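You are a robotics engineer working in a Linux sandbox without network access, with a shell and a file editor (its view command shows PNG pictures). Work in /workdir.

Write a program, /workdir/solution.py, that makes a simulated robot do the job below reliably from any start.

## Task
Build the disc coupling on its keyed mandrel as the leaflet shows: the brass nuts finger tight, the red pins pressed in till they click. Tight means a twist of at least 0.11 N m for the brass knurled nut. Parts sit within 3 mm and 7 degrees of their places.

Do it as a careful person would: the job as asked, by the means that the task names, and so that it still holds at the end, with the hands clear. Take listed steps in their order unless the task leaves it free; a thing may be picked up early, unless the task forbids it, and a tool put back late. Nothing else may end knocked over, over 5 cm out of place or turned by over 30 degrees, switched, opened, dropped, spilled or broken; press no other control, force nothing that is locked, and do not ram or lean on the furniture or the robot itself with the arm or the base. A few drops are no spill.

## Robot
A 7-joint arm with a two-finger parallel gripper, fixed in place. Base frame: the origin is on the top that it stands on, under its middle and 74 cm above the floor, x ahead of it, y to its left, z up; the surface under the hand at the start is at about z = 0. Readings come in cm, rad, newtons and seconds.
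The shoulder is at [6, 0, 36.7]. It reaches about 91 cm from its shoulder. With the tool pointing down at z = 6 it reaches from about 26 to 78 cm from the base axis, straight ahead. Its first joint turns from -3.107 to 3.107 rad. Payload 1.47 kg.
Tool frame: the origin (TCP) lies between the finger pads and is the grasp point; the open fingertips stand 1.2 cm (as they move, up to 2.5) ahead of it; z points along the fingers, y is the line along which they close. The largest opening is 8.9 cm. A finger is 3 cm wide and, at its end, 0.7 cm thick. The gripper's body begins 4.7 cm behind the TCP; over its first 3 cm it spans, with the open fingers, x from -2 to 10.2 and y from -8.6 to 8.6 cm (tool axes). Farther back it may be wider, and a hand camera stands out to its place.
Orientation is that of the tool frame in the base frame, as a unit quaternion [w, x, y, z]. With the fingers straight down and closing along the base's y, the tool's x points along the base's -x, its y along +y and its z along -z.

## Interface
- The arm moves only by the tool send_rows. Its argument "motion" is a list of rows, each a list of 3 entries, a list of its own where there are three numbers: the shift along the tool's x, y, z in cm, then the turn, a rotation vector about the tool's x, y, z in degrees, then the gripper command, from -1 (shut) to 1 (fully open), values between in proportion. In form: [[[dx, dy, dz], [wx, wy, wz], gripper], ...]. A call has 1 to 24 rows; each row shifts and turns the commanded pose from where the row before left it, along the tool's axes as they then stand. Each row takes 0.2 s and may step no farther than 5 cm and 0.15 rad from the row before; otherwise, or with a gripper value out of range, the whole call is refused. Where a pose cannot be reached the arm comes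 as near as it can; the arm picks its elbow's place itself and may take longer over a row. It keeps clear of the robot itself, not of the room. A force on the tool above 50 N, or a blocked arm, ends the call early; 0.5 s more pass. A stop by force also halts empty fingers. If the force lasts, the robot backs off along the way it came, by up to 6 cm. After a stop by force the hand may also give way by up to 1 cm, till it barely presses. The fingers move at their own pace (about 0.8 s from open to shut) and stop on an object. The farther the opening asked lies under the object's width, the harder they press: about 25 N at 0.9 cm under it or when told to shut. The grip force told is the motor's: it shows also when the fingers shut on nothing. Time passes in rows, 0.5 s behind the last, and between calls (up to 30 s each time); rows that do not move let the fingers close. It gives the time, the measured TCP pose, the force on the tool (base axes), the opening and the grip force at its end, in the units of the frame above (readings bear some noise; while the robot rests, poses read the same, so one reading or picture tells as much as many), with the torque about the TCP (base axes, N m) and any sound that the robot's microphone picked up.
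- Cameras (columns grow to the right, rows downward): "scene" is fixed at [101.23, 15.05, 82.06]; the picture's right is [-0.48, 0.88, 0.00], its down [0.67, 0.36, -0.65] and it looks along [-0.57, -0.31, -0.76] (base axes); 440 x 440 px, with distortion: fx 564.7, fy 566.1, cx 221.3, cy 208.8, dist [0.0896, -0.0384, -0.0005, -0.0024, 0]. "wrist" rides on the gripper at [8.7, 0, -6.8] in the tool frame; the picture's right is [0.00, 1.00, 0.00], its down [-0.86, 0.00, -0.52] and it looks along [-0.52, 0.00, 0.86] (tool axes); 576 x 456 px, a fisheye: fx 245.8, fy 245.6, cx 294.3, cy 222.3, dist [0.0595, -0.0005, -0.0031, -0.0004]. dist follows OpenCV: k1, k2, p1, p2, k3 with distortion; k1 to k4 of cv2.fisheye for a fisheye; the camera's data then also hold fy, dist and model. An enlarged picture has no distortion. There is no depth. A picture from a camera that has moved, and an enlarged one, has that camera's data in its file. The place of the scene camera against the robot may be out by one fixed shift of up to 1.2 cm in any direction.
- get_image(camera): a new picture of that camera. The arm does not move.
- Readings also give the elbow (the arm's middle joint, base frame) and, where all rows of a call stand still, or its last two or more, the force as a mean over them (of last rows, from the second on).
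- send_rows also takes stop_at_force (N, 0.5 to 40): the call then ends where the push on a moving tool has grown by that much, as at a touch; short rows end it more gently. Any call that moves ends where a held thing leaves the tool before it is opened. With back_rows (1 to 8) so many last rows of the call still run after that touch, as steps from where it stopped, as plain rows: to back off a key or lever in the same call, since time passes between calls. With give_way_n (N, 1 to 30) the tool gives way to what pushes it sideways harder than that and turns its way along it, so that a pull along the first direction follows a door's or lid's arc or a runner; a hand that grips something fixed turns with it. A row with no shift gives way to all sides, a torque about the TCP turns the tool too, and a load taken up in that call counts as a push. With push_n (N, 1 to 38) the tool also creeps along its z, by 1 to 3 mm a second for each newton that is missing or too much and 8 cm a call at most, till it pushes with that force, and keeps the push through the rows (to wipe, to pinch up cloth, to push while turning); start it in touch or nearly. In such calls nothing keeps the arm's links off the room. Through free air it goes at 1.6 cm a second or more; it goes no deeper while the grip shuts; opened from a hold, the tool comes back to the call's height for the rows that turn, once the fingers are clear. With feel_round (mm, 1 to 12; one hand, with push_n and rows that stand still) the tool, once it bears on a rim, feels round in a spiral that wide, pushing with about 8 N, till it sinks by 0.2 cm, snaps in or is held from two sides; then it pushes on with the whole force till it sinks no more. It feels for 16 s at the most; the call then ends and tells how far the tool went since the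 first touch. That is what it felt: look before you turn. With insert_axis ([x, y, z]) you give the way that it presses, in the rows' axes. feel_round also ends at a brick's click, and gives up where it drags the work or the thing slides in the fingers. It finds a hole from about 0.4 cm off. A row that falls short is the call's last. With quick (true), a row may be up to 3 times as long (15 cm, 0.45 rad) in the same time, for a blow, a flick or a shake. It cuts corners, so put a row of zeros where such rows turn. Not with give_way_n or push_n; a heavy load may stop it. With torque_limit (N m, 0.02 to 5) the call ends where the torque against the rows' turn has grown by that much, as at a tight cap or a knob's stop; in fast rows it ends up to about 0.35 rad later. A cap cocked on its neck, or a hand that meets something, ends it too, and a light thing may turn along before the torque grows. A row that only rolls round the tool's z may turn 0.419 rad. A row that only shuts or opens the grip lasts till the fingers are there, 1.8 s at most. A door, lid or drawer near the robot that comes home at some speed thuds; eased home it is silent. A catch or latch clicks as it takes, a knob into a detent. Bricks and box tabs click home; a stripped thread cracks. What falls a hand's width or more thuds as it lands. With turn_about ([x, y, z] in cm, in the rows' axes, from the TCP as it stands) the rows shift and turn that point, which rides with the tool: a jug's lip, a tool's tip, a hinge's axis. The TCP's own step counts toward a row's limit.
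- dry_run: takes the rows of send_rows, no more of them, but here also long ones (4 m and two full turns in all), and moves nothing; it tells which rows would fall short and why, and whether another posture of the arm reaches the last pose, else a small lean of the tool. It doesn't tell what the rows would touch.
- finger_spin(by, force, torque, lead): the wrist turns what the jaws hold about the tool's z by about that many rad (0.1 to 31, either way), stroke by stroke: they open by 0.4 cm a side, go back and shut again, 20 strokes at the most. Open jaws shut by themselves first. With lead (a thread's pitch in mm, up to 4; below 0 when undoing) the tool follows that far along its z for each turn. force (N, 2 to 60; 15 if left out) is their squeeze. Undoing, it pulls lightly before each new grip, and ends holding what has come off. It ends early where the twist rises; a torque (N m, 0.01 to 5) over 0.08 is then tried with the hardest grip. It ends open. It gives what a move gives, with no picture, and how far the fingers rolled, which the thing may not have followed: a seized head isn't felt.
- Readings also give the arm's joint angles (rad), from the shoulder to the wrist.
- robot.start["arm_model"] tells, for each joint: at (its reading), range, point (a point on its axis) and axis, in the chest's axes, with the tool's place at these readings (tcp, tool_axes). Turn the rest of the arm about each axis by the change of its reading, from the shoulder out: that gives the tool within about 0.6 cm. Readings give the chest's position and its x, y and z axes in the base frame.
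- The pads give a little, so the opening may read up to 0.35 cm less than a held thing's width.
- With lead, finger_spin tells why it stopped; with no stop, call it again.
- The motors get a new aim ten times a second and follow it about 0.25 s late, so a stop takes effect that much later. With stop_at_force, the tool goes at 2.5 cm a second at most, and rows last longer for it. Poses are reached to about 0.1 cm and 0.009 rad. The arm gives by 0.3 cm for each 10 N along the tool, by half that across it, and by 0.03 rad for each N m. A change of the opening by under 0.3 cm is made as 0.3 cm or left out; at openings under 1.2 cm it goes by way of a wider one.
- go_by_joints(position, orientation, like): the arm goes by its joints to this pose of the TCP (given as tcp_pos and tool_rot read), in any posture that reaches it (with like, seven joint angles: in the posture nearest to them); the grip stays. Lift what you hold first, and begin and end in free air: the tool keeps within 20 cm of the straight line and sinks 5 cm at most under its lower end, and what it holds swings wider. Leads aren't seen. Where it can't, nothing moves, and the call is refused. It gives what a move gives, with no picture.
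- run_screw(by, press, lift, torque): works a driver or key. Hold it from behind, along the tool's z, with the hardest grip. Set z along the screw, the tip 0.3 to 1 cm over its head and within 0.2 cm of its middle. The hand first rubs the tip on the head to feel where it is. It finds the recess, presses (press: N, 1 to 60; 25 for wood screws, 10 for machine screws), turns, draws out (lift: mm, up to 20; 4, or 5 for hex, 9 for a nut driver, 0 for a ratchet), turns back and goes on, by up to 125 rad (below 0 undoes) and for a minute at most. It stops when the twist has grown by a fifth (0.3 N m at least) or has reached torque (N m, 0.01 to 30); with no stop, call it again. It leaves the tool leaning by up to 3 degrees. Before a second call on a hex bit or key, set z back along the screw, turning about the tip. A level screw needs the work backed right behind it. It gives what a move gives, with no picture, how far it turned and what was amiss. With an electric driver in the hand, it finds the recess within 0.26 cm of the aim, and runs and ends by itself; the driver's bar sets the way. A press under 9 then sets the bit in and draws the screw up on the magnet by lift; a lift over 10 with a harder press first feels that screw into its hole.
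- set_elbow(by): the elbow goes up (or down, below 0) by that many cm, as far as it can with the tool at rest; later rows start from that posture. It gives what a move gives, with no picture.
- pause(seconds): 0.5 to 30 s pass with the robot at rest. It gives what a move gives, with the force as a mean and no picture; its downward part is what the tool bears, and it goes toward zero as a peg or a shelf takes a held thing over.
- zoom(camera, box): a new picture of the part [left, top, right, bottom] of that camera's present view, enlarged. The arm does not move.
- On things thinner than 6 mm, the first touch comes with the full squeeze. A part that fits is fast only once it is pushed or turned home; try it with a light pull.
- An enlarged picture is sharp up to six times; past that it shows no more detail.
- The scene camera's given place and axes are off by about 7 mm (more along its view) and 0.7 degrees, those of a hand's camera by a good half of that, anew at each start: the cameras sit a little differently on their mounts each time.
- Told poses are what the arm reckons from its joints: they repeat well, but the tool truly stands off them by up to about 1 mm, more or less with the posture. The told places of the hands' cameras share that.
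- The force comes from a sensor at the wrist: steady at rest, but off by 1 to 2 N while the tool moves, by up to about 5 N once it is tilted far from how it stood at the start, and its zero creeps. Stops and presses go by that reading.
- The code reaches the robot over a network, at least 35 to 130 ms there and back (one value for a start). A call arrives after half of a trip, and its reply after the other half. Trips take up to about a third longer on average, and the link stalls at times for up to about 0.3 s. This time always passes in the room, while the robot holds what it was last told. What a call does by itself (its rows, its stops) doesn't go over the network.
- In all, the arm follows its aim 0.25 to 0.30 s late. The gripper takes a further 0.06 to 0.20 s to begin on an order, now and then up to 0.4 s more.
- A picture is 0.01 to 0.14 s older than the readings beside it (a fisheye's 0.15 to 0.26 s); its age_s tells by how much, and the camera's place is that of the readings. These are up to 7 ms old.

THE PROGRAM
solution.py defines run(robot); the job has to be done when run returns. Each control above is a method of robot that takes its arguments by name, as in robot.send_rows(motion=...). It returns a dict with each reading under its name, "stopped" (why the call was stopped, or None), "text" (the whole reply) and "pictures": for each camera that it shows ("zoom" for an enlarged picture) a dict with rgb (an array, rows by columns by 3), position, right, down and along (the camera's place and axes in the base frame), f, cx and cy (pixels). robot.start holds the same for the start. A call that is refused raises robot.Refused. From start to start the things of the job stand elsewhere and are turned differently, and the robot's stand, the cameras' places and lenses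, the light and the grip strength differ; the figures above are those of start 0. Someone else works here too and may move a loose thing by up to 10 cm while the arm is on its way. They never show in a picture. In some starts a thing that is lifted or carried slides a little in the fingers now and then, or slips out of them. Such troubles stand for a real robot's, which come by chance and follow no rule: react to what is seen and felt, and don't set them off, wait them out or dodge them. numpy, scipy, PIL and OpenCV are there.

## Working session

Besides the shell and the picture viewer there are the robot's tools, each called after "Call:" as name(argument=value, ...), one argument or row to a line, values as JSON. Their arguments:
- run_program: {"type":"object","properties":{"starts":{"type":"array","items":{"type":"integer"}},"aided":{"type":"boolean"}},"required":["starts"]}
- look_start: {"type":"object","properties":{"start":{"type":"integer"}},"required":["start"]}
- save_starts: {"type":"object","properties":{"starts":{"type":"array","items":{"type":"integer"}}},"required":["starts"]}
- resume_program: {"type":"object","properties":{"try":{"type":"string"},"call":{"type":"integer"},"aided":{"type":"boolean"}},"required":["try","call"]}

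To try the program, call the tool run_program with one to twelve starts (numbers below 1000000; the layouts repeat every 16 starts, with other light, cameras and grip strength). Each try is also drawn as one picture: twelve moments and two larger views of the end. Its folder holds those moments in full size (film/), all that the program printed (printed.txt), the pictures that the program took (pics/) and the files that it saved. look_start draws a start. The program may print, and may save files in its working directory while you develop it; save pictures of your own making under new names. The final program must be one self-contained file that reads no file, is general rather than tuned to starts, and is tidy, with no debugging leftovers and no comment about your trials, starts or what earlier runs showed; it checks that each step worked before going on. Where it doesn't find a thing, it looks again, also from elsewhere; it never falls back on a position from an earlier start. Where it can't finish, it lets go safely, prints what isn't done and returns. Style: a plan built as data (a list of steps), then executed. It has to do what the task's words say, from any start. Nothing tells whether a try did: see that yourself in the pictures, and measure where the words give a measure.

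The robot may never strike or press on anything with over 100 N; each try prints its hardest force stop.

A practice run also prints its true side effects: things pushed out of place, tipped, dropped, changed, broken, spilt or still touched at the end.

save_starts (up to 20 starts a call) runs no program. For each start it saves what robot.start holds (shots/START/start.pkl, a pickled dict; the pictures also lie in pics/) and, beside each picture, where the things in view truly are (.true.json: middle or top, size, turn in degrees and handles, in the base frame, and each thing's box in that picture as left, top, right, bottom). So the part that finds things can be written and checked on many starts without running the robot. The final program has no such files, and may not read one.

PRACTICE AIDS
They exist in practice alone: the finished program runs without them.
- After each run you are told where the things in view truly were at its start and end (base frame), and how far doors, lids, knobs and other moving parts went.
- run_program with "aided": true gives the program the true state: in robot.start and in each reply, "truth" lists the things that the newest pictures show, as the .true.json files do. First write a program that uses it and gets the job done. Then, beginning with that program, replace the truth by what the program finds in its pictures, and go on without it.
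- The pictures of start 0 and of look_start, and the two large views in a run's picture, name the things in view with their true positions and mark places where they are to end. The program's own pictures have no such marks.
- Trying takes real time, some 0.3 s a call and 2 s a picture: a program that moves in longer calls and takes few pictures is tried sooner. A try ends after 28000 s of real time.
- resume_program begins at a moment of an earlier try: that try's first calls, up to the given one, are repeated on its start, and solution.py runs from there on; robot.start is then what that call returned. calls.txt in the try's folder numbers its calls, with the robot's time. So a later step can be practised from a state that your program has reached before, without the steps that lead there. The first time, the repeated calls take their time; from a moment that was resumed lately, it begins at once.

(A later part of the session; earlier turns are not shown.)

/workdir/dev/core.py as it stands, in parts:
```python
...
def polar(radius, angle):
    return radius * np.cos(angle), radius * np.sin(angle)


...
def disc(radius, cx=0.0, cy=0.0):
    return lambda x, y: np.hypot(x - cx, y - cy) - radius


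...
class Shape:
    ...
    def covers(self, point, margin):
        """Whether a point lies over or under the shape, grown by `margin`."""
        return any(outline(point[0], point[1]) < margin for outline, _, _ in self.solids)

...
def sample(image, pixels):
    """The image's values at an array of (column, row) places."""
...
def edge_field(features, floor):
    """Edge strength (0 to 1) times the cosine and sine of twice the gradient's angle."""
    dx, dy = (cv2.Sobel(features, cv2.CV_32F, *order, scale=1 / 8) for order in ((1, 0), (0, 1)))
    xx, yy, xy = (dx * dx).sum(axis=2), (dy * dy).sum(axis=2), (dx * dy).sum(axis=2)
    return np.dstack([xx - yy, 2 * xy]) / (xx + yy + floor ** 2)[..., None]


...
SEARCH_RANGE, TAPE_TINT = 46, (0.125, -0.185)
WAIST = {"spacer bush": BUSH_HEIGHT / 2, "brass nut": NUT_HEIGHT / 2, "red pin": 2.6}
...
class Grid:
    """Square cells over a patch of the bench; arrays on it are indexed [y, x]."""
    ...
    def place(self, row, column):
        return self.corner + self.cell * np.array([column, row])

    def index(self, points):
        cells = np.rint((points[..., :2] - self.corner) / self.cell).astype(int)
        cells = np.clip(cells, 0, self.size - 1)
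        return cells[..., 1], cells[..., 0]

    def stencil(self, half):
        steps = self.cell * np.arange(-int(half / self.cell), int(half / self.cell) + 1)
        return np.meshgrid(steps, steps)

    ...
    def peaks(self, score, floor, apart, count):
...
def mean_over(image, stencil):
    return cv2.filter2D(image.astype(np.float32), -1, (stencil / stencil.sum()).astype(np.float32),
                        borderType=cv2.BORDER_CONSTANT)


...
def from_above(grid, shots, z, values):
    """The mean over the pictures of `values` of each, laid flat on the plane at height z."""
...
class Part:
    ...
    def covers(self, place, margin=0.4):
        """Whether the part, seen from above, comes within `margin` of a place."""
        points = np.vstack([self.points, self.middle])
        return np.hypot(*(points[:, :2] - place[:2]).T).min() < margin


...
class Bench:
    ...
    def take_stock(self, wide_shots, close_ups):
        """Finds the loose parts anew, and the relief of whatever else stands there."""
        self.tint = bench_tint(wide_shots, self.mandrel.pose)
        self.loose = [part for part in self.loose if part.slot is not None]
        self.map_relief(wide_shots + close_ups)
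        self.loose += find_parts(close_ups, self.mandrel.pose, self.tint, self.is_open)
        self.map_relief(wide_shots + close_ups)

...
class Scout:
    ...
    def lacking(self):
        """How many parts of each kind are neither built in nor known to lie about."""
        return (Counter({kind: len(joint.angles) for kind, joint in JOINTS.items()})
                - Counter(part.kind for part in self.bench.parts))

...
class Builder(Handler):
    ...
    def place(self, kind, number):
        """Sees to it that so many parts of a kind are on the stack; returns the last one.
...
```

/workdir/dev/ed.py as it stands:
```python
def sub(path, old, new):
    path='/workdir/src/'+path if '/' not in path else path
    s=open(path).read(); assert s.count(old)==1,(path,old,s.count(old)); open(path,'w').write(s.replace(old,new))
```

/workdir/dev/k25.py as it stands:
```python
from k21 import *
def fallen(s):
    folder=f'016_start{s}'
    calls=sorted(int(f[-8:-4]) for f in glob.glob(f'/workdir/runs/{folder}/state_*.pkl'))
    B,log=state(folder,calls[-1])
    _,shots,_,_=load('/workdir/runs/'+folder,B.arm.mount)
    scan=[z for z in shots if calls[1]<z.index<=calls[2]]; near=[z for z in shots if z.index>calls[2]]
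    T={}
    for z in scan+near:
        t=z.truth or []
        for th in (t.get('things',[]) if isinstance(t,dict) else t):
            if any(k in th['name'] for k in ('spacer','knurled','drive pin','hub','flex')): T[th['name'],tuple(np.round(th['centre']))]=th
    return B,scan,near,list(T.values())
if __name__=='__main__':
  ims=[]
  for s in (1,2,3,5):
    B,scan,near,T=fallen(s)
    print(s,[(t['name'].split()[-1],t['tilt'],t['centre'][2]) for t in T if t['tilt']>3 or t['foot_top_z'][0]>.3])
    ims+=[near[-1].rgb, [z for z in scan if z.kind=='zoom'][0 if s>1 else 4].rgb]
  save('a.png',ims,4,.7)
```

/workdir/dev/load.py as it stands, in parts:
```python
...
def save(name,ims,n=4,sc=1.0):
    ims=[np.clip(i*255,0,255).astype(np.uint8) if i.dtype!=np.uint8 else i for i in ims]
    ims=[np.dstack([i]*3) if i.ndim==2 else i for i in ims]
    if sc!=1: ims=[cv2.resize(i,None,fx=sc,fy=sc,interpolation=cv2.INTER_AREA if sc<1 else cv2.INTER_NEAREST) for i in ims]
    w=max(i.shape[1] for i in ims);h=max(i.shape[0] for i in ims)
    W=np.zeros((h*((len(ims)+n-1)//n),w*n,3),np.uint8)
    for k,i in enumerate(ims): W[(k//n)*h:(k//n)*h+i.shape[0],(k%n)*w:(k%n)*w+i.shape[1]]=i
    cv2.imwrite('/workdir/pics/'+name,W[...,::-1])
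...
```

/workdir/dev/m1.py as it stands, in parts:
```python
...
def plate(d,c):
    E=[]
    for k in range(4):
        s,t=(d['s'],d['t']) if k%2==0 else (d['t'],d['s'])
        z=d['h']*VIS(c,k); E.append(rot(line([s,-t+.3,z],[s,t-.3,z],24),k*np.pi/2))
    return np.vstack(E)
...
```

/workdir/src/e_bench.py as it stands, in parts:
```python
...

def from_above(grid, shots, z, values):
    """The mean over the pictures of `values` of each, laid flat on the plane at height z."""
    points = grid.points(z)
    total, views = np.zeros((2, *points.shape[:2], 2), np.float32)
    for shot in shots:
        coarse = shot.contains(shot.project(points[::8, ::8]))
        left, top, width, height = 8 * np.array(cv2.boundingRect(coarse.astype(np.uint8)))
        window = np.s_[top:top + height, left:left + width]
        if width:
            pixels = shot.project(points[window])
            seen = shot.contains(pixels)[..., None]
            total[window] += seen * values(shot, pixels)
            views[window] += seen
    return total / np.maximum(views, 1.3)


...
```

```bash
cd /workdir; for r in 015_start0 015_start14 015_start6; do echo == $r; awk '/insert red pin 1/{f=1} f' runs/$r/trace.txt | grep -v -E "stack|fetch|lifted|at grasp|poised" | cut -c1-170 | head -42; done
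```

```text
== 015_start0
389 STEP insert red pin 1
389 relocate red pin [31.94 -27.28 0.70]
395 pinpoint red pin 0.84 [-0.02 0.01 -0.00]
399 shut 1.36 1.40 [0.22 0.25 0.45]
407 set down red pin [0.08 -0.04 -0.09] [-0.20 0.40 0.60] stopped in row 1: the force on the tool changed by as much as was asked; the commanded pose now lies on the row'
417 pinpoint red pin 0.83 [0.03 0.08 -0.00]
421 shut 1.39 1.40 [0.47 0.78 1.67]
430 held red pin 0.92 [0.04 -0.01 0.03 -0.001 -0.006 0.028] [0.05 -0.01 0.02 -0.002 -0.002 0.028] 1.39
434 held red pin 0.89 [-0.02 -0.00 0.04 0.000 -0.011 -0.000] [0.01 0.00 0.01 -0.000 -0.003 0.001] 1.39
438 entered [0.03 -0.06 1.08] [-1.10 0.60 3.40] None
442 sighting red pin 0.92 [0.00 0.01 0.00 0.004 0.000 -0.000] height 1.10
442 STEP press red pin 1
447 sighting red pin 0.89 [-0.00 0.01 -0.04 0.005 -0.001 -0.000] height 1.06
450 HEARD snap
450 press 20 [0.09 -0.04 -0.99] 1.06 [-0.70 0.30 1.20] snap stopped in row 20: the force on the tool changed by as much as was asked; the commanded pose now lies on the r
454 sighting red pin 0.88 [0.00 0.00 -1.05 -0.001 0.000 0.000] height 0.01
454 STEP insert red pin 2
454 relocate red pin [37.82 -24.27 0.70]
459 pinpoint red pin 0.84 [-0.13 -0.07 0.00]
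463 shut 1.39 1.40 [0.16 0.22 0.26]
470 set down red pin [0.01 0.03 -0.04] [0.40 0.20 0.10] None [41.13 -29.79 2.66]
481 pinpoint red pin 0.75 [0.07 0.01 0.00]
485 shut 1.39 1.40 [-0.34 0.31 0.08]
494 held red pin 0.92 [0.01 -0.03 0.06 0.002 0.006 0.004] [0.05 -0.03 0.03 0.002 0.002 0.005] 1.39
498 held red pin 0.79 [-0.02 -0.00 -0.16 0.000 0.016 -0.000] [-0.16 0.00 -0.01 -0.001 0.001 0.008] 1.39
502 entered [0.04 0.06 1.96] [-0.90 0.50 -0.90] stopped in row 7: the force on the tool changed by as much as was asked; the commanded pose now lies on the row's line, as
505 held red pin 0.82 [0.17 -0.04 0.04 0.003 -0.074 -0.011] [0.17 -0.04 0.04 0.003 -0.074 -0.011] 1.39
508 entered [0.03 -0.02 1.08] [-1.00 0.80 1.70] None
512 sighting red pin 0.94 [0.00 -0.00 -0.08 0.011 -0.015 0.000] height 1.02
512 STEP press red pin 2
517 sighting red pin 0.88 [-0.01 -0.00 0.07 0.013 -0.008 0.000] height 1.09
520 HEARD snap
520 press 20 [0.09 -0.03 -1.03] 1.09 [-0.80 0.20 1.90] snap stopped in row 21: the force on the tool changed by as much as was asked; the commanded pose now lies on the r
524 sighting red pin 0.84 [-0.00 -0.00 -1.04 -0.001 -0.006 -0.000] height 0.05
524 STEP insert red pin 3
524 relocate red pin [25.65 -22.24 0.70]
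530 pinpoint red pin 0.82 [-0.15 -0.02 -0.00]
534 shut 0.59 0.60 [0.22 -0.08 0.16]
541 set down red pin [-0.04 0.02 -0.04] [-0.10 0.20 0.40] stopped in row 2: the force on the tool changed by as much as was asked; the commanded pose now lies on the row'
551 pinpoint red pin 0.87 [0.10 0.01 -0.00]
555 shut 1.36 1.40 [-0.18 0.71 0.68]
564 held red pin 0.97 [-0.01 -0.01 0.06 0.000 -0.004 0.005] [0.04 -0.01 0.02 0.000 -0.001 0.005] 1.36
== 015_start14
432 STEP insert red pin 1
438 pinpoint red pin 0.85 [0.02 0.30 -0.00]
442 shut 1.35 1.40 [-1.10 1.71 1.27]
453 held red pin 0.95 [0.07 0.04 -0.01 -0.002 -0.006 -0.007] [0.06 0.04 -0.00 -0.002 -0.001 -0.008] 1.35
457 held red pin 0.75 [-0.46 0.03 0.06 -0.000 0.005 -0.026] [-0.34 0.03 -0.01 0.000 -0.001 -0.034] 1.35
461 entered [0.05 -0.00 2.24] [-0.90 0.10 1.30] stopped in row 5: the force on the tool changed by as much as was asked; the commanded pose now lies on the row's line, as
464 held red pin 0.84 [0.29 -0.02 0.04 0.001 -0.008 0.015] [0.30 -0.03 0.02 0.001 -0.002 0.016] 1.35
467 entered [0.01 -0.00 1.18] [-1.00 -0.30 -1.70] stopped in row 11: the force on the tool changed by as much as was asked; the commanded pose now lies on the row's line,
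471 sighting red pin 0.92 [0.00 -0.00 0.03 0.009 0.013 0.000] height 1.13
471 STEP press red pin 1
476 sighting red pin 0.91 [0.02 0.01 0.06 0.006 0.016 -0.000] height 1.19
479 HEARD snap
479 press 20 [0.03 -0.05 -1.22] 1.19 [-1.50 0.50 1.80] snap stopped in row 22: the force on the tool changed by as much as was asked; the commanded pose now lies on the r
483 sighting red pin 0.93 [0.01 0.00 -1.14 0.001 0.007 0.000] height 0.05
483 STEP insert red pin 2
489 pinpoint red pin 0.79 [0.11 0.14 -0.00]
493 shut 1.35 1.40 [-0.87 0.15 0.43]
502 held red pin 0.95 [0.06 0.03 0.01 -0.002 -0.008 0.002] [0.05 0.03 0.00 -0.002 -0.002 0.002] 1.35
506 held red pin 0.87 [0.01 0.03 -0.04 -0.001 0.078 -0.016] [0.01 0.03 -0.04 -0.001 0.078 -0.016] 1.35
510 entered [0.00 -0.10 1.24] [-1.10 -0.90 6.30] None
514 sighting red pin 0.46 [-0.00 0.00 0.01 0.000 -0.000 0.000] height 1.11
519 sighting red pin 0.21 [0.00 -0.00 -0.26 0.001 -0.001 0.000] height 0.84
523 sighting red pin 0.17 [0.00 -0.00 -0.57 0.003 0.003 -0.000] height 0.53
528 sighting red pin 0.21 [-0.00 -0.00 -0.48 0.001 -0.002 0.000] height 0.62
528 SETBACK the red pin is not in its place
557 looked again {'red pin': 1}
590 looked again {'red pin': 1}
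595 pinpoint red pin 0.82 [-0.15 0.31 0.00]
599 shut 1.35 1.40 [-0.92 0.18 0.54]
608 held red pin 0.93 [0.08 0.04 -0.01 -0.003 -0.006 0.013] [0.07 0.04 -0.00 -0.003 -0.002 0.012] 1.35
611 SETBACK the red pin met something on its way down
620 set down red pin [-0.00 0.02 -0.03] [-0.80 1.20 1.40] stopped in row 1: the force on the tool changed by as much as was asked; the commanded pose now lies on the row'
627 pinpoint red pin 0.77 [0.00 0.03 -0.00]
631 shut 1.35 1.40 [-0.84 1.09 1.07]
642 held red pin 0.93 [0.08 0.05 -0.04 -0.003 -0.007 -0.003] [0.05 0.05 -0.02 -0.003 -0.001 -0.003] 1.35
645 SETBACK the red pin met something on its way down
655 set down red pin [-0.03 0.05 0.01] [-1.20 1.80 1.40] stopped in row 1: the force on the tool changed by as much as was asked; the commanded pose now lies on the row's
662 pinpoint red pin 0.78 [0.02 0.03 -0.00]
666 shut 1.35 1.40 [-0.78 1.70 1.47]
677 held red pin 0.96 [0.08 0.02 -0.02 -0.001 -0.011 -0.005] [0.06 0.01 -0.01 -0.001 -0.002 -0.003] 1.35
680 SETBACK the red pin met something on its way down
690 set down red pin [-0.02 0.04 -0.02] [-1.00 1.30 1.60] stopped in row 1: the force on the tool changed by as much as was asked; the commanded pose now lies on the row'
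== 015_start6
411 STEP insert red pin 1
417 pinpoint red pin 0.82 [-0.15 -0.09 -0.00]
421 shut 1.40 1.40 [-0.07 -0.69 0.19]
431 held red pin 0.95 [0.05 0.00 0.01 -0.001 -0.005 0.005] [0.05 0.00 0.00 -0.000 -0.002 0.005] 1.40
435 held red pin 0.89 [0.01 0.00 0.03 -0.000 -0.004 0.002] [0.03 0.00 0.01 -0.000 -0.002 0.001] 1.40
439 entered [0.06 0.03 1.04] [-0.30 -1.30 2.70] None
443 sighting red pin 0.93 [-0.00 -0.01 0.00 -0.007 0.007 0.000] height 1.10
443 STEP press red pin 1
448 sighting red pin 0.87 [-0.00 -0.01 0.02 -0.007 0.005 0.000] height 1.12
451 HEARD snap
451 press 20 [0.10 0.04 -1.16] 1.12 [-0.20 -0.60 1.30] snap stopped in row 24: the force on the tool changed by as much as was asked; the commanded pose now lies on the r
455 sighting red pin 0.71 [-0.00 -0.01 -1.03 -0.000 -0.002 0.000] height 0.09
455 STEP insert red pin 2
455 relocate red pin [49.74 68.28 0.70]
460 pinpoint red pin 0.87 [-0.02 0.03 -0.00]
464 shut 3.19 3.20 [-0.13 -0.27 0.11]
473 set down red pin [0.01 0.00 -0.03] [0.60 -0.20 2.00] None [41.08 47.25 3.01]
483 pinpoint red pin 0.90 [0.14 -0.17 -0.00]
487 shut 1.36 1.40 [0.17 -0.60 0.36]
496 held red pin 0.98 [0.03 -0.00 0.01 -0.001 -0.006 0.010] [0.04 -0.00 0.00 -0.001 -0.002 0.009] 1.36
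500 held red pin 0.96 [0.04 0.00 -0.02 -0.000 -0.002 -0.001] [0.02 0.01 -0.01 -0.000 -0.001 -0.001] 1.36
504 entered [-0.03 0.04 1.29] [-0.40 -2.80 5.30] None
508 sighting red pin 0.93 [0.00 0.00 0.40 -0.001 -0.001 -0.000] height 1.50
512 sighting red pin 0.77 [-0.00 -0.00 0.00 -0.001 0.002 -0.000] height 1.50
516 sighting red pin 0.78 [-0.00 -0.00 -0.02 -0.003 0.003 -0.000] height 1.47
521 sighting red pin 0.90 [-0.01 -0.00 0.00 -0.002 -0.002 0.000] height 1.48
521 SETBACK the red pin has not gone all the way on
527 pinpoint red pin 0.93 [-0.01 0.03 0.00]
531 shut 1.40 1.40 [0.33 -0.44 -0.06]
539 held red pin 0.73 [-0.07 -0.04 -0.06 -0.007 0.006 0.021] [-0.10 -0.03 -0.02 -0.006 0.001 0.019] 1.40
543 held red pin 0.81 [0.09 -0.01 -0.05 -0.004 -0.001 0.008] [0.05 -0.01 -0.02 -0.004 0.000 0.008] 1.40
547 entered [-0.01 0.05 1.22] [-0.50 -2.00 4.50] None
551 sighting red pin 0.72 [0.00 0.01 0.17 -0.007 -0.007 -0.000] height 1.27
551 STEP press red pin 2
555 sighting red pin 0.29 [-0.01 0.01 0.28 -0.009 -0.004 0.000] height 1.55
557 sighting red pin 0.33 [-0.01 0.00 1.42 -0.005 -0.003 0.000] height 2.70
560 sighting red pin 0.64 [-0.02 -0.01 -0.35 0.011 -0.016 0.000] height 0.92
560 SETBACK the red pin is hard to make out
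564 sighting red pin 0.31 [0.00 -0.00 0.71 0.001 0.000 -0.000] height 1.64
566 sighting red pin 0.27 [-0.00 0.00 0.71 -0.004 -0.004 0.000] height 1.64
569 sighting red pin 0.63 [-0.02 -0.01 -0.01 0.014 -0.015 0.000] height 0.91
569 SETBACK the red pin is hard to make out
```

```bash
cd /workdir; grep -l -E "slipped|leaves|left the" runs/*/trace.txt; grep -h -E "slipped|leaves|left the|HEARD [^s]" runs/01[0-5]*/trace.txt | cut -c1-220; cat dev/t7.py; cat dev/load.py
```

```text
runs/015_start11/trace.txt
runs/016_start2/trace.txt
65 STOPPED go_by_joints the held thing left the tool; the commanded pose is now the measured one [51.88, -23.75, 14.71] 1.20
65 SETBACK the arm was stopped on its way: the held thing left the tool; the commanded pose is now the measured one
565 STOPPED send_rows stopped in row 6: the held thing left the tool; the commanded pose is now the measured one [49.84, -7.66, 9.35] 0.00
566 SETBACK the red pin has slipped out of the fingers


def truths(builder):
    t = builder.arm.robot.log[-1][2].get("truth") or []
    return t.get("things", []) if isinstance(t, dict) else t


def main(robot):
    b = Builder(robot)
    arm = b.arm
    attempt(b, PLAN[0])
    trace("STEP", PLAN[1].name, builder=b)
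    seen = Counter()
    for part in sorted(b.bench.loose, key=lambda p: p.kind in WAIST):
        if part.kind not in JOINTS:
            continue
        seen[part.kind] += 1
        n = seen[part.kind]
        if part.kind == "red pin" and n > 2:
            continue
        try:
            tip = part.kind in ("spacer bush", "brass nut") and n < 3
            for cost, index, hold, joints in b.options(part, b.planner([part])):
                if not tip or (hold.pose[2, 2] < -0.999 and (inverse(hold.pose) @ part.pose)[0, 3] < -1.0):
                    break
            b.pick(part, index, joints)
            if tip and n == 1:
                b.hold = b.hold._replace(pose=b.hold.pose @ turn(y=55 * DEG))
                b.set_down()
                b.bench.loose[-1].pose = lying(part.kind, part.middle)
                continue
            if part.kind in WAIST and n == 3 or part.kind == "red pin" and n == 2:
                spot = apply(b.bench.mandrel.pose, {"spacer bush": (3, 0, 0), "brass nut": (-3, 0, 0), "red pin": (0, 3.3, 0)}[part.kind])
                poses = [shift(*spot[:2], 5) @ hand_down(h) for h in np.arange(0, 6.2, 0.5)]
                b.visit(poses, [0] * len(poses))
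            elif part.kind in WAIST:
                spot = b.planner().free_spots(arm.pose[:3, 3])[0]
                poses = [shift(*spot, 5) @ hand_down(h, 20 * DEG * (n == 2)) for h in np.arange(0, 6.2, 0.5)]
                b.visit(poses, [0] * len(poses))
            else:
                arm.glide(raised(arm.pose, 3))
            print("drop", part.kind, n, (arm.pose @ b.held)[:3, 3].round(1))
            part.pose = levelled(arm.pose @ b.held)
            b.let_go()
            b.bench.loose.append(part)
            arm.settle()
            print(arm.reply.get("heard"))
        except Setback as s:
            print("setback", part.kind, s)
            if b.load:
                b.let_go()
    trace("STEP", "scan", builder=b)
    b.scan(NEAR_VIEWS)
    found = {}
    for name, _, r in robot.log[-40:]:
        t = r.get("truth") or []
        for th in (t.get("things", []) if isinstance(t, dict) else t):
            if any(k in th["name"] for k in ("spacer", "knurled", "drive pin", "hub", "flex")):
                found[th["name"], tuple(np.round(th["centre"]))] = th
    for th in found.values():
        print(th["name"], th["centre"], th.get("size"))
    trace("STEP", "close", builder=b)
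    for th in found.values():
        if ("spacer" in th["name"] or "knurled" in th["name"] or "pin" in th["name"]) and np.hypot(*(np.array(th["centre"]) - b.bench.mandrel.middle)[:2]) > 7:
            for _ in islice(b.sides(np.array(th["centre"])), 2):
                arm.close_up(np.array(th["centre"]), 3)
    for _ in b.sides(b.bench.mandrel.middle):
        arm.close_up(b.bench.mandrel.points[::50])


run = _harness(main)
import glob, pickle, subprocess, os
import numpy as np
src=''.join(open(f).read() for f in sorted(glob.glob('/workdir/src/[a-z]_*.py')))
open('/workdir/dev/core.py','w').write(src)
from core import *
import core
def pose_of(r):
    w,x,y,z=r['tool_rot']; return frame(r['tcp_pos'],Rotation.from_quat([x,y,z,w]).as_matrix())
def load(path,mount=None):
    log=pickle.load(open(path+'/log.pkl','rb'))
    mount=mount or Mount(); shots=[]; truth={}
    for i,(name,args,r) in enumerate(log):
        if 'tcp_pos' in r: pose,op=pose_of(r),r['opening']
        if name in('get_image','zoom'):
            pic=list(r['pictures'].values())[0]
            s=Shot(pic,mount,Body(hand_shape(op),pose)); s.kind=name; s.index=i; s.truth=r.get('truth'); shots.append(s)
        t=r.get('truth') or []
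        if isinstance(t,dict): t=t.get('things',[])
        for th in t: truth[(th['name'],tuple(np.round(th['centre'],0)))]=th
    return log,shots,list(truth.values()),mount
def survey_dir(s): return glob.glob(f'/workdir/runs/00[789]_start{s}')[0]
def save(name,ims,n=4,sc=1.0):
    ims=[np.clip(i*255,0,255).astype(np.uint8) if i.dtype!=np.uint8 else i for i in ims]
    ims=[np.dstack([i]*3) if i.ndim==2 else i for i in ims]
    if sc!=1: ims=[cv2.resize(i,None,fx=sc,fy=sc,interpolation=cv2.INTER_AREA if sc<1 else cv2.INTER_NEAREST) for i in ims]
    w=max(i.shape[1] for i in ims);h=max(i.shape[0] for i in ims)
    W=np.zeros((h*((len(ims)+n-1)//n),w*n,3),np.uint8)
    for k,i in enumerate(ims): W[(k//n)*h:(k//n)*h+i.shape[0],(k%n)*w:(k%n)*w+i.shape[1]]=i
    cv2.imwrite('/workdir/pics/'+name,W[...,::-1])
def overlay(shot,bodies,others=(),im=None):
    im=(shot.rgb*255).astype(np.uint8).copy() if im is None else im
    for k,b in enumerate(bodies):
        e=shot.visible_edges(b,others)
        for p in shot.project(apply(b.pose,e[:,:3])):
            cv2.circle(im,(int(p[0]*16),int(p[1]*16)),14,[(255,0,255),(0,255,255),(255,128,0)][k%3],-1,cv2.LINE_AA,4)
    return im
```

```bash
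cd /workdir/dev; python k25.py
```

```text
1 [('hub', 62, 3.7), ('bush', 90, 0.7), ('bush', 0, 1.5), ('bush', 90, 0.7), ('nut', 0, 1.8), ('pin', 90, 0.7), ('nut', 90, 0.8), ('pin', 90, 0.7), ('nut', 90, 0.8), ('pin', 90, 0.7)]
2 [('hub', 62, 2.4), ('bush', 180, 0.5), ('pin', 90, 0.7), ('nut', 90, 0.8), ('pin', 90, 0.7), ('nut', 90, 0.8), ('pin', 90, 1.7)]
3 [('bush', 90, 1.7), ('nut', 90, 1.8), ('pin', 90, 1.7), ('nut', 90, 0.8), ('pin', 90, 0.7), ('nut', 180, 0.8), ('pin', 180, 1.6)]
5 [('bush', 90, 0.7), ('bush', 90, 0.7), ('pin', 90, 0.7), ('pin', 90, 0.7), ('nut', 180, 0.8), ('pin', 90, 0.7)]
```

View /workdir/pics/a.png

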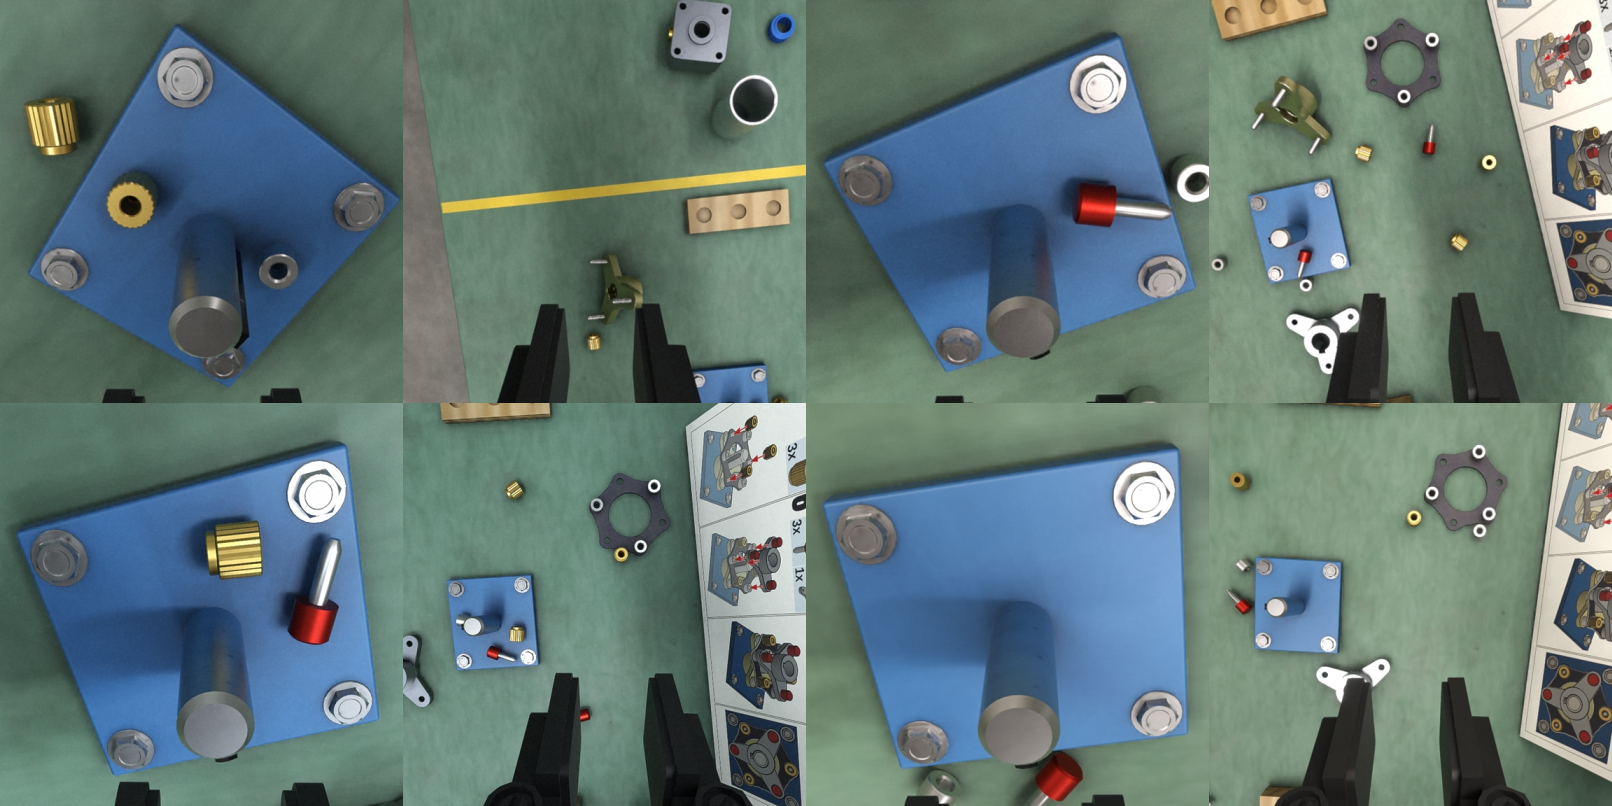

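```bash
cd /workdir/dev; cat ed.py; cp -r ../src ../src_v2; cat > k26.py <<'E'
from k25 import *
import time
def saliency(shots, plate, z=0.9):
    grid = Grid(plate[:3, 3], SEARCH_RANGE, 0.125)
    field = from_above(grid, shots, z, lambda s, at: edge_field(sample(s.features, at), 0.015))
    spot = disc(1.05)(*grid.stencil(1.2)) < 0
    return grid, mean_over(np.linalg.norm(field, axis=2), spot) - np.linalg.norm(mean_over(field, spot), axis=2)
ims=[]
for s in (1,2,3,5):
    B,scan,near,T=fallen(s)
    b=B.bench; b.loose=[]
    wide=[z for z in scan if z.kind!='zoom']; cl=[z for z in scan if z.kind=='zoom']
    t=time.time(); b.take_stock(wide,cl); print(s,'stock',round(time.time()-t,1),dict(B.lacking()))
    g,sal=saliency(cl,b.mandrel.pose)
    pk=[(g.place(*c),sal[c]) for c in g.peaks(sal,0.05,1.5,150)]
    pk=[(p,v) for p,v in pk if b.open[b.grid.index(p)] and not any(q.covers(p,0.3) for q in b.loose if q.kind not in WAIST and 'block' not in q.kind)]
    for t in T:
        c=np.array(t['centre']); d=[np.hypot(*(p-c[:2])) for p,v in pk]; k=int(np.argmin(d))
        f=[(p.kind,round(float(np.hypot(*(p.middle-c)[:2])),1)) for p in b.loose if np.hypot(*(p.middle-c)[:2])<1.5]
        if t['tilt']>3 or t['foot_top_z'][0]>.3 or not f: print('  ',t['name'].split()[-1],t['tilt'],c[2],'rank',k,'d %.2f v %.2f'%(d[k],pk[k][1]),f)
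    print('  n>',[sum(v>th for p,v in pk) for th in (.1,.15,.2,.25)])
    ims.append(np.clip(sal*2,0,1))
save('a.png',ims,2,.8)
E
python k26.py
```

```text
def sub(path, old, new):
    path='/workdir/src/'+path if '/' not in path else path
    s=open(path).read(); assert s.count(old)==1,(path,old,s.count(old)); open(path,'w').write(s.replace(old,new))
1 stock 8.4 {'studded hub': 1, 'spacer bush': 3, 'brass nut': 2}
   hub 62 3.7 rank 28 d 1.04 v 0.44 []
   bush 90 0.7 rank 19 d 0.15 v 0.48 []
   bush 0 1.5 rank 10 d 0.26 v 0.54 []
   bush 90 0.7 rank 34 d 0.95 v 0.41 []
   nut 0 1.8 rank 12 d 0.61 v 0.52 []
   pin 90 0.7 rank 69 d 0.28 v 0.28 [('red pin', 0.9)]
   nut 90 0.8 rank 14 d 1.01 v 0.52 [('brass nut', 0.1)]
   pin 90 0.7 rank 9 d 1.36 v 0.54 [('red pin', 1.1)]
   nut 90 0.8 rank 15 d 0.93 v 0.52 []
   pin 90 0.7 rank 22 d 1.75 v 0.46 [('red pin', 1.0)]
  n> [np.int64(72), np.int64(72), np.int64(72), np.int64(72)]
2 stock 8.5 {'studded hub': 1, 'brass nut': 1, 'red pin': 1}
   hub 62 2.4 rank 68 d 1.05 v 0.30 []
   bush 180 0.5 rank 1 d 0.07 v 0.77 [('spacer bush', 0.1)]
   pin 90 0.7 rank 9 d 1.93 v 0.55 [('red pin', 1.0)]
   nut 90 0.8 rank 16 d 0.87 v 0.49 []
   pin 90 0.7 rank 52 d 2.05 v 0.32 [('red pin', 1.1)]
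   nut 90 0.8 rank 5 d 0.81 v 0.59 [('brass nut', 0.1)]
   pin 90 1.7 rank 27 d 1.54 v 0.42 []
  n> [np.int64(70), np.int64(70), np.int64(70), np.int64(70)]
3 stock 9.9 {'spacer bush': 1, 'brass nut': 2, 'red pin': 1}
   bush 90 1.7 rank 33 d 0.47 v 0.40 []
   nut 90 1.8 rank 14 d 0.81 v 0.50 []
   pin 90 1.7 rank 30 d 1.68 v 0.42 []
   nut 90 0.8 rank 15 d 0.89 v 0.49 []
   pin 90 0.7 rank 7 d 1.51 v 0.60 [('red pin', 1.0)]
   nut 180 0.8 rank 2 d 0.08 v 0.71 [('brass nut', 0.1)]
   pin 180 1.6 rank 6 d 0.56 v 0.61 [('red pin', 0.1)]
  n> [np.int64(63), np.int64(63), np.int64(63), np.int64(63)]
5 stock 8.0 {'spacer bush': 3}
   bush 90 0.7 rank 14 d 0.60 v 0.53 []
   bush 0 0.5 rank 22 d 0.24 v 0.43 []
   bush 90 0.7 rank 48 d 0.39 v 0.34 []
   pin 90 0.7 rank 8 d 1.79 v 0.60 [('red pin', 1.0)]
   pin 90 0.7 rank 2 d 1.42 v 0.73 [('red pin', 1.0)]
   nut 180 0.8 rank 1 d 0.07 v 0.76 [('brass nut', 0.1)]
   pin 90 0.7 rank 10 d 1.25 v 0.58 [('red pin', 1.0)]
  n> [np.int64(70), np.int64(70), np.int64(70), np.int64(70)]
```

```bash
cd /workdir/dev; python - <<'E'
from ed import sub
sub('e_bench.py','''def from_above(grid, shots, z, values):
    """The mean over the pictures of `values` of each, laid flat on the plane at height z."""
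    points = grid.points(z)
    total, views = np.zeros((2, *points.shape[:2], 2), np.float32)
''','''def from_above(grid, shots, z, values, channels=2):
    """The mean over the pictures of `values` of each, laid flat on the plane at height z."""
    points = grid.points(z)
    total, views = np.zeros((2, *points.shape[:2], channels), np.float32)
''')
E
cat > k26.py <<'E'
from k25 import *
import time
def blobs(grid, shots, z):
    colour = from_above(grid, shots, z, lambda s, at: sample(s.features, at) * [0.4, 1, 1], 3)
    colour = mean_over(colour, disc(0.6)(*grid.stencil(0.7)) < 0)
    steps = [np.rint(polar(1.6 / grid.cell, angle)).astype(int) for angle in np.arange(16) * np.pi / 8]
    return np.min([np.linalg.norm(colour - np.roll(colour, step, (0, 1)), axis=2) for step in steps], axis=0)
if __name__=='__main__':
  ims=[]
  for s in (1,2,3,5):
    B,scan,near,T=fallen(s)
    b=B.bench; b.loose=[]
    wide=[z for z in scan if z.kind!='zoom']; cl=[z for z in scan if z.kind=='zoom']
    t=time.time(); b.take_stock(wide,cl); print(s,'stock',round(time.time()-t,1),dict(B.lacking()))
    g=Grid(b.mandrel.middle, SEARCH_RANGE, 0.125)
    sal=blobs(g,cl,1.1)
    pk=[(g.place(*c),sal[c]) for c in g.peaks(sal,0.01,1.3,150)]
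    pk=[(p,v) for p,v in pk if b.open[b.grid.index(p)] and not any(q.covers(p,0.3) for q in b.loose if q.kind not in WAIST and 'block' not in q.kind)]
    for t in T:
        c=np.array(t['centre']); d=[np.hypot(*(p-c[:2])) for p,v in pk]; k=int(np.argmin(d))
        f=[(p.kind,round(float(np.hypot(*(p.middle-c)[:2])),1)) for p in b.loose if np.hypot(*(p.middle-c)[:2])<1.5]
        if t['tilt']>3 or t['foot_top_z'][0]>.3 or not f: print('  ',t['name'].split()[-1],t['tilt'],c[2],'rank',k,'d %.2f v %.3f'%(d[k],pk[k][1]),f)
    print('  n>',[int(sum(v>th for p,v in pk)) for th in (.01,.02,.03,.05)])
    ims.append(np.clip(sal*10,0,1))
  save('a.png',ims,2,.8)
E
python k26.py
```

```text
1 stock 7.1 {'studded hub': 1, 'spacer bush': 3, 'brass nut': 2}
   hub 62 3.7 rank 57 d 3.23 v 0.046 []
   bush 90 0.7 rank 11 d 0.20 v 0.092 []
   bush 0 1.5 rank 8 d 0.27 v 0.138 []
   bush 90 0.7 rank 13 d 0.07 v 0.090 []
   nut 0 1.8 rank 3 d 0.24 v 0.256 []
   pin 90 0.7 rank 19 d 0.88 v 0.072 [('red pin', 0.9)]
   nut 90 0.8 rank 4 d 0.24 v 0.196 [('brass nut', 0.1)]
   pin 90 0.7 rank 27 d 0.62 v 0.060 [('red pin', 1.1)]
   nut 90 0.8 rank 5 d 0.17 v 0.181 []
   pin 90 0.7 rank 2 d 0.97 v 0.433 [('red pin', 1.0)]
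  n> [58, 58, 58, 47]
2 stock 7.5 {'studded hub': 1, 'brass nut': 1, 'red pin': 1}
   hub 62 2.4 rank 57 d 2.47 v 0.045 []
   bush 180 0.5 rank 13 d 0.15 v 0.092 [('spacer bush', 0.1)]
   pin 90 0.7 rank 30 d 0.75 v 0.059 [('red pin', 1.0)]
   nut 90 0.8 rank 6 d 0.14 v 0.140 []
   pin 90 0.7 rank 2 d 1.10 v 0.312 [('red pin', 1.1)]
   nut 90 0.8 rank 4 d 0.04 v 0.169 [('brass nut', 0.1)]
   pin 90 1.7 rank 1 d 0.91 v 0.363 []
  n> [62, 62, 62, 46]
3 stock 7.0 {'spacer bush': 1, 'brass nut': 2, 'red pin': 1}
   bush 90 1.7 rank 15 d 0.77 v 0.082 []
   nut 90 1.8 rank 3 d 0.08 v 0.254 []
   pin 90 1.7 rank 27 d 0.54 v 0.055 []
   nut 90 0.8 rank 6 d 0.14 v 0.169 []
   pin 90 0.7 rank 0 d 1.06 v 0.435 [('red pin', 1.0)]
   nut 180 0.8 rank 4 d 0.06 v 0.197 [('brass nut', 0.1)]
   pin 180 1.6 rank 1 d 0.28 v 0.427 [('red pin', 0.1)]
  n> [52, 52, 52, 38]
5 stock 8.8 {'spacer bush': 3}
   bush 90 0.7 rank 12 d 0.05 v 0.096 []
   bush 0 0.5 rank 43 d 5.78 v 0.047 []
   bush 90 0.7 rank 44 d 0.08 v 0.047 []
   pin 90 0.7 rank 46 d 0.26 v 0.046 [('red pin', 1.0)]
   pin 90 0.7 rank 54 d 0.54 v 0.044 [('red pin', 1.0)]
   nut 180 0.8 rank 6 d 0.16 v 0.147 [('brass nut', 0.1)]
   pin 90 0.7 rank 30 d 0.36 v 0.056 [('red pin', 1.0)]
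  n> [60, 60, 60, 38]
```

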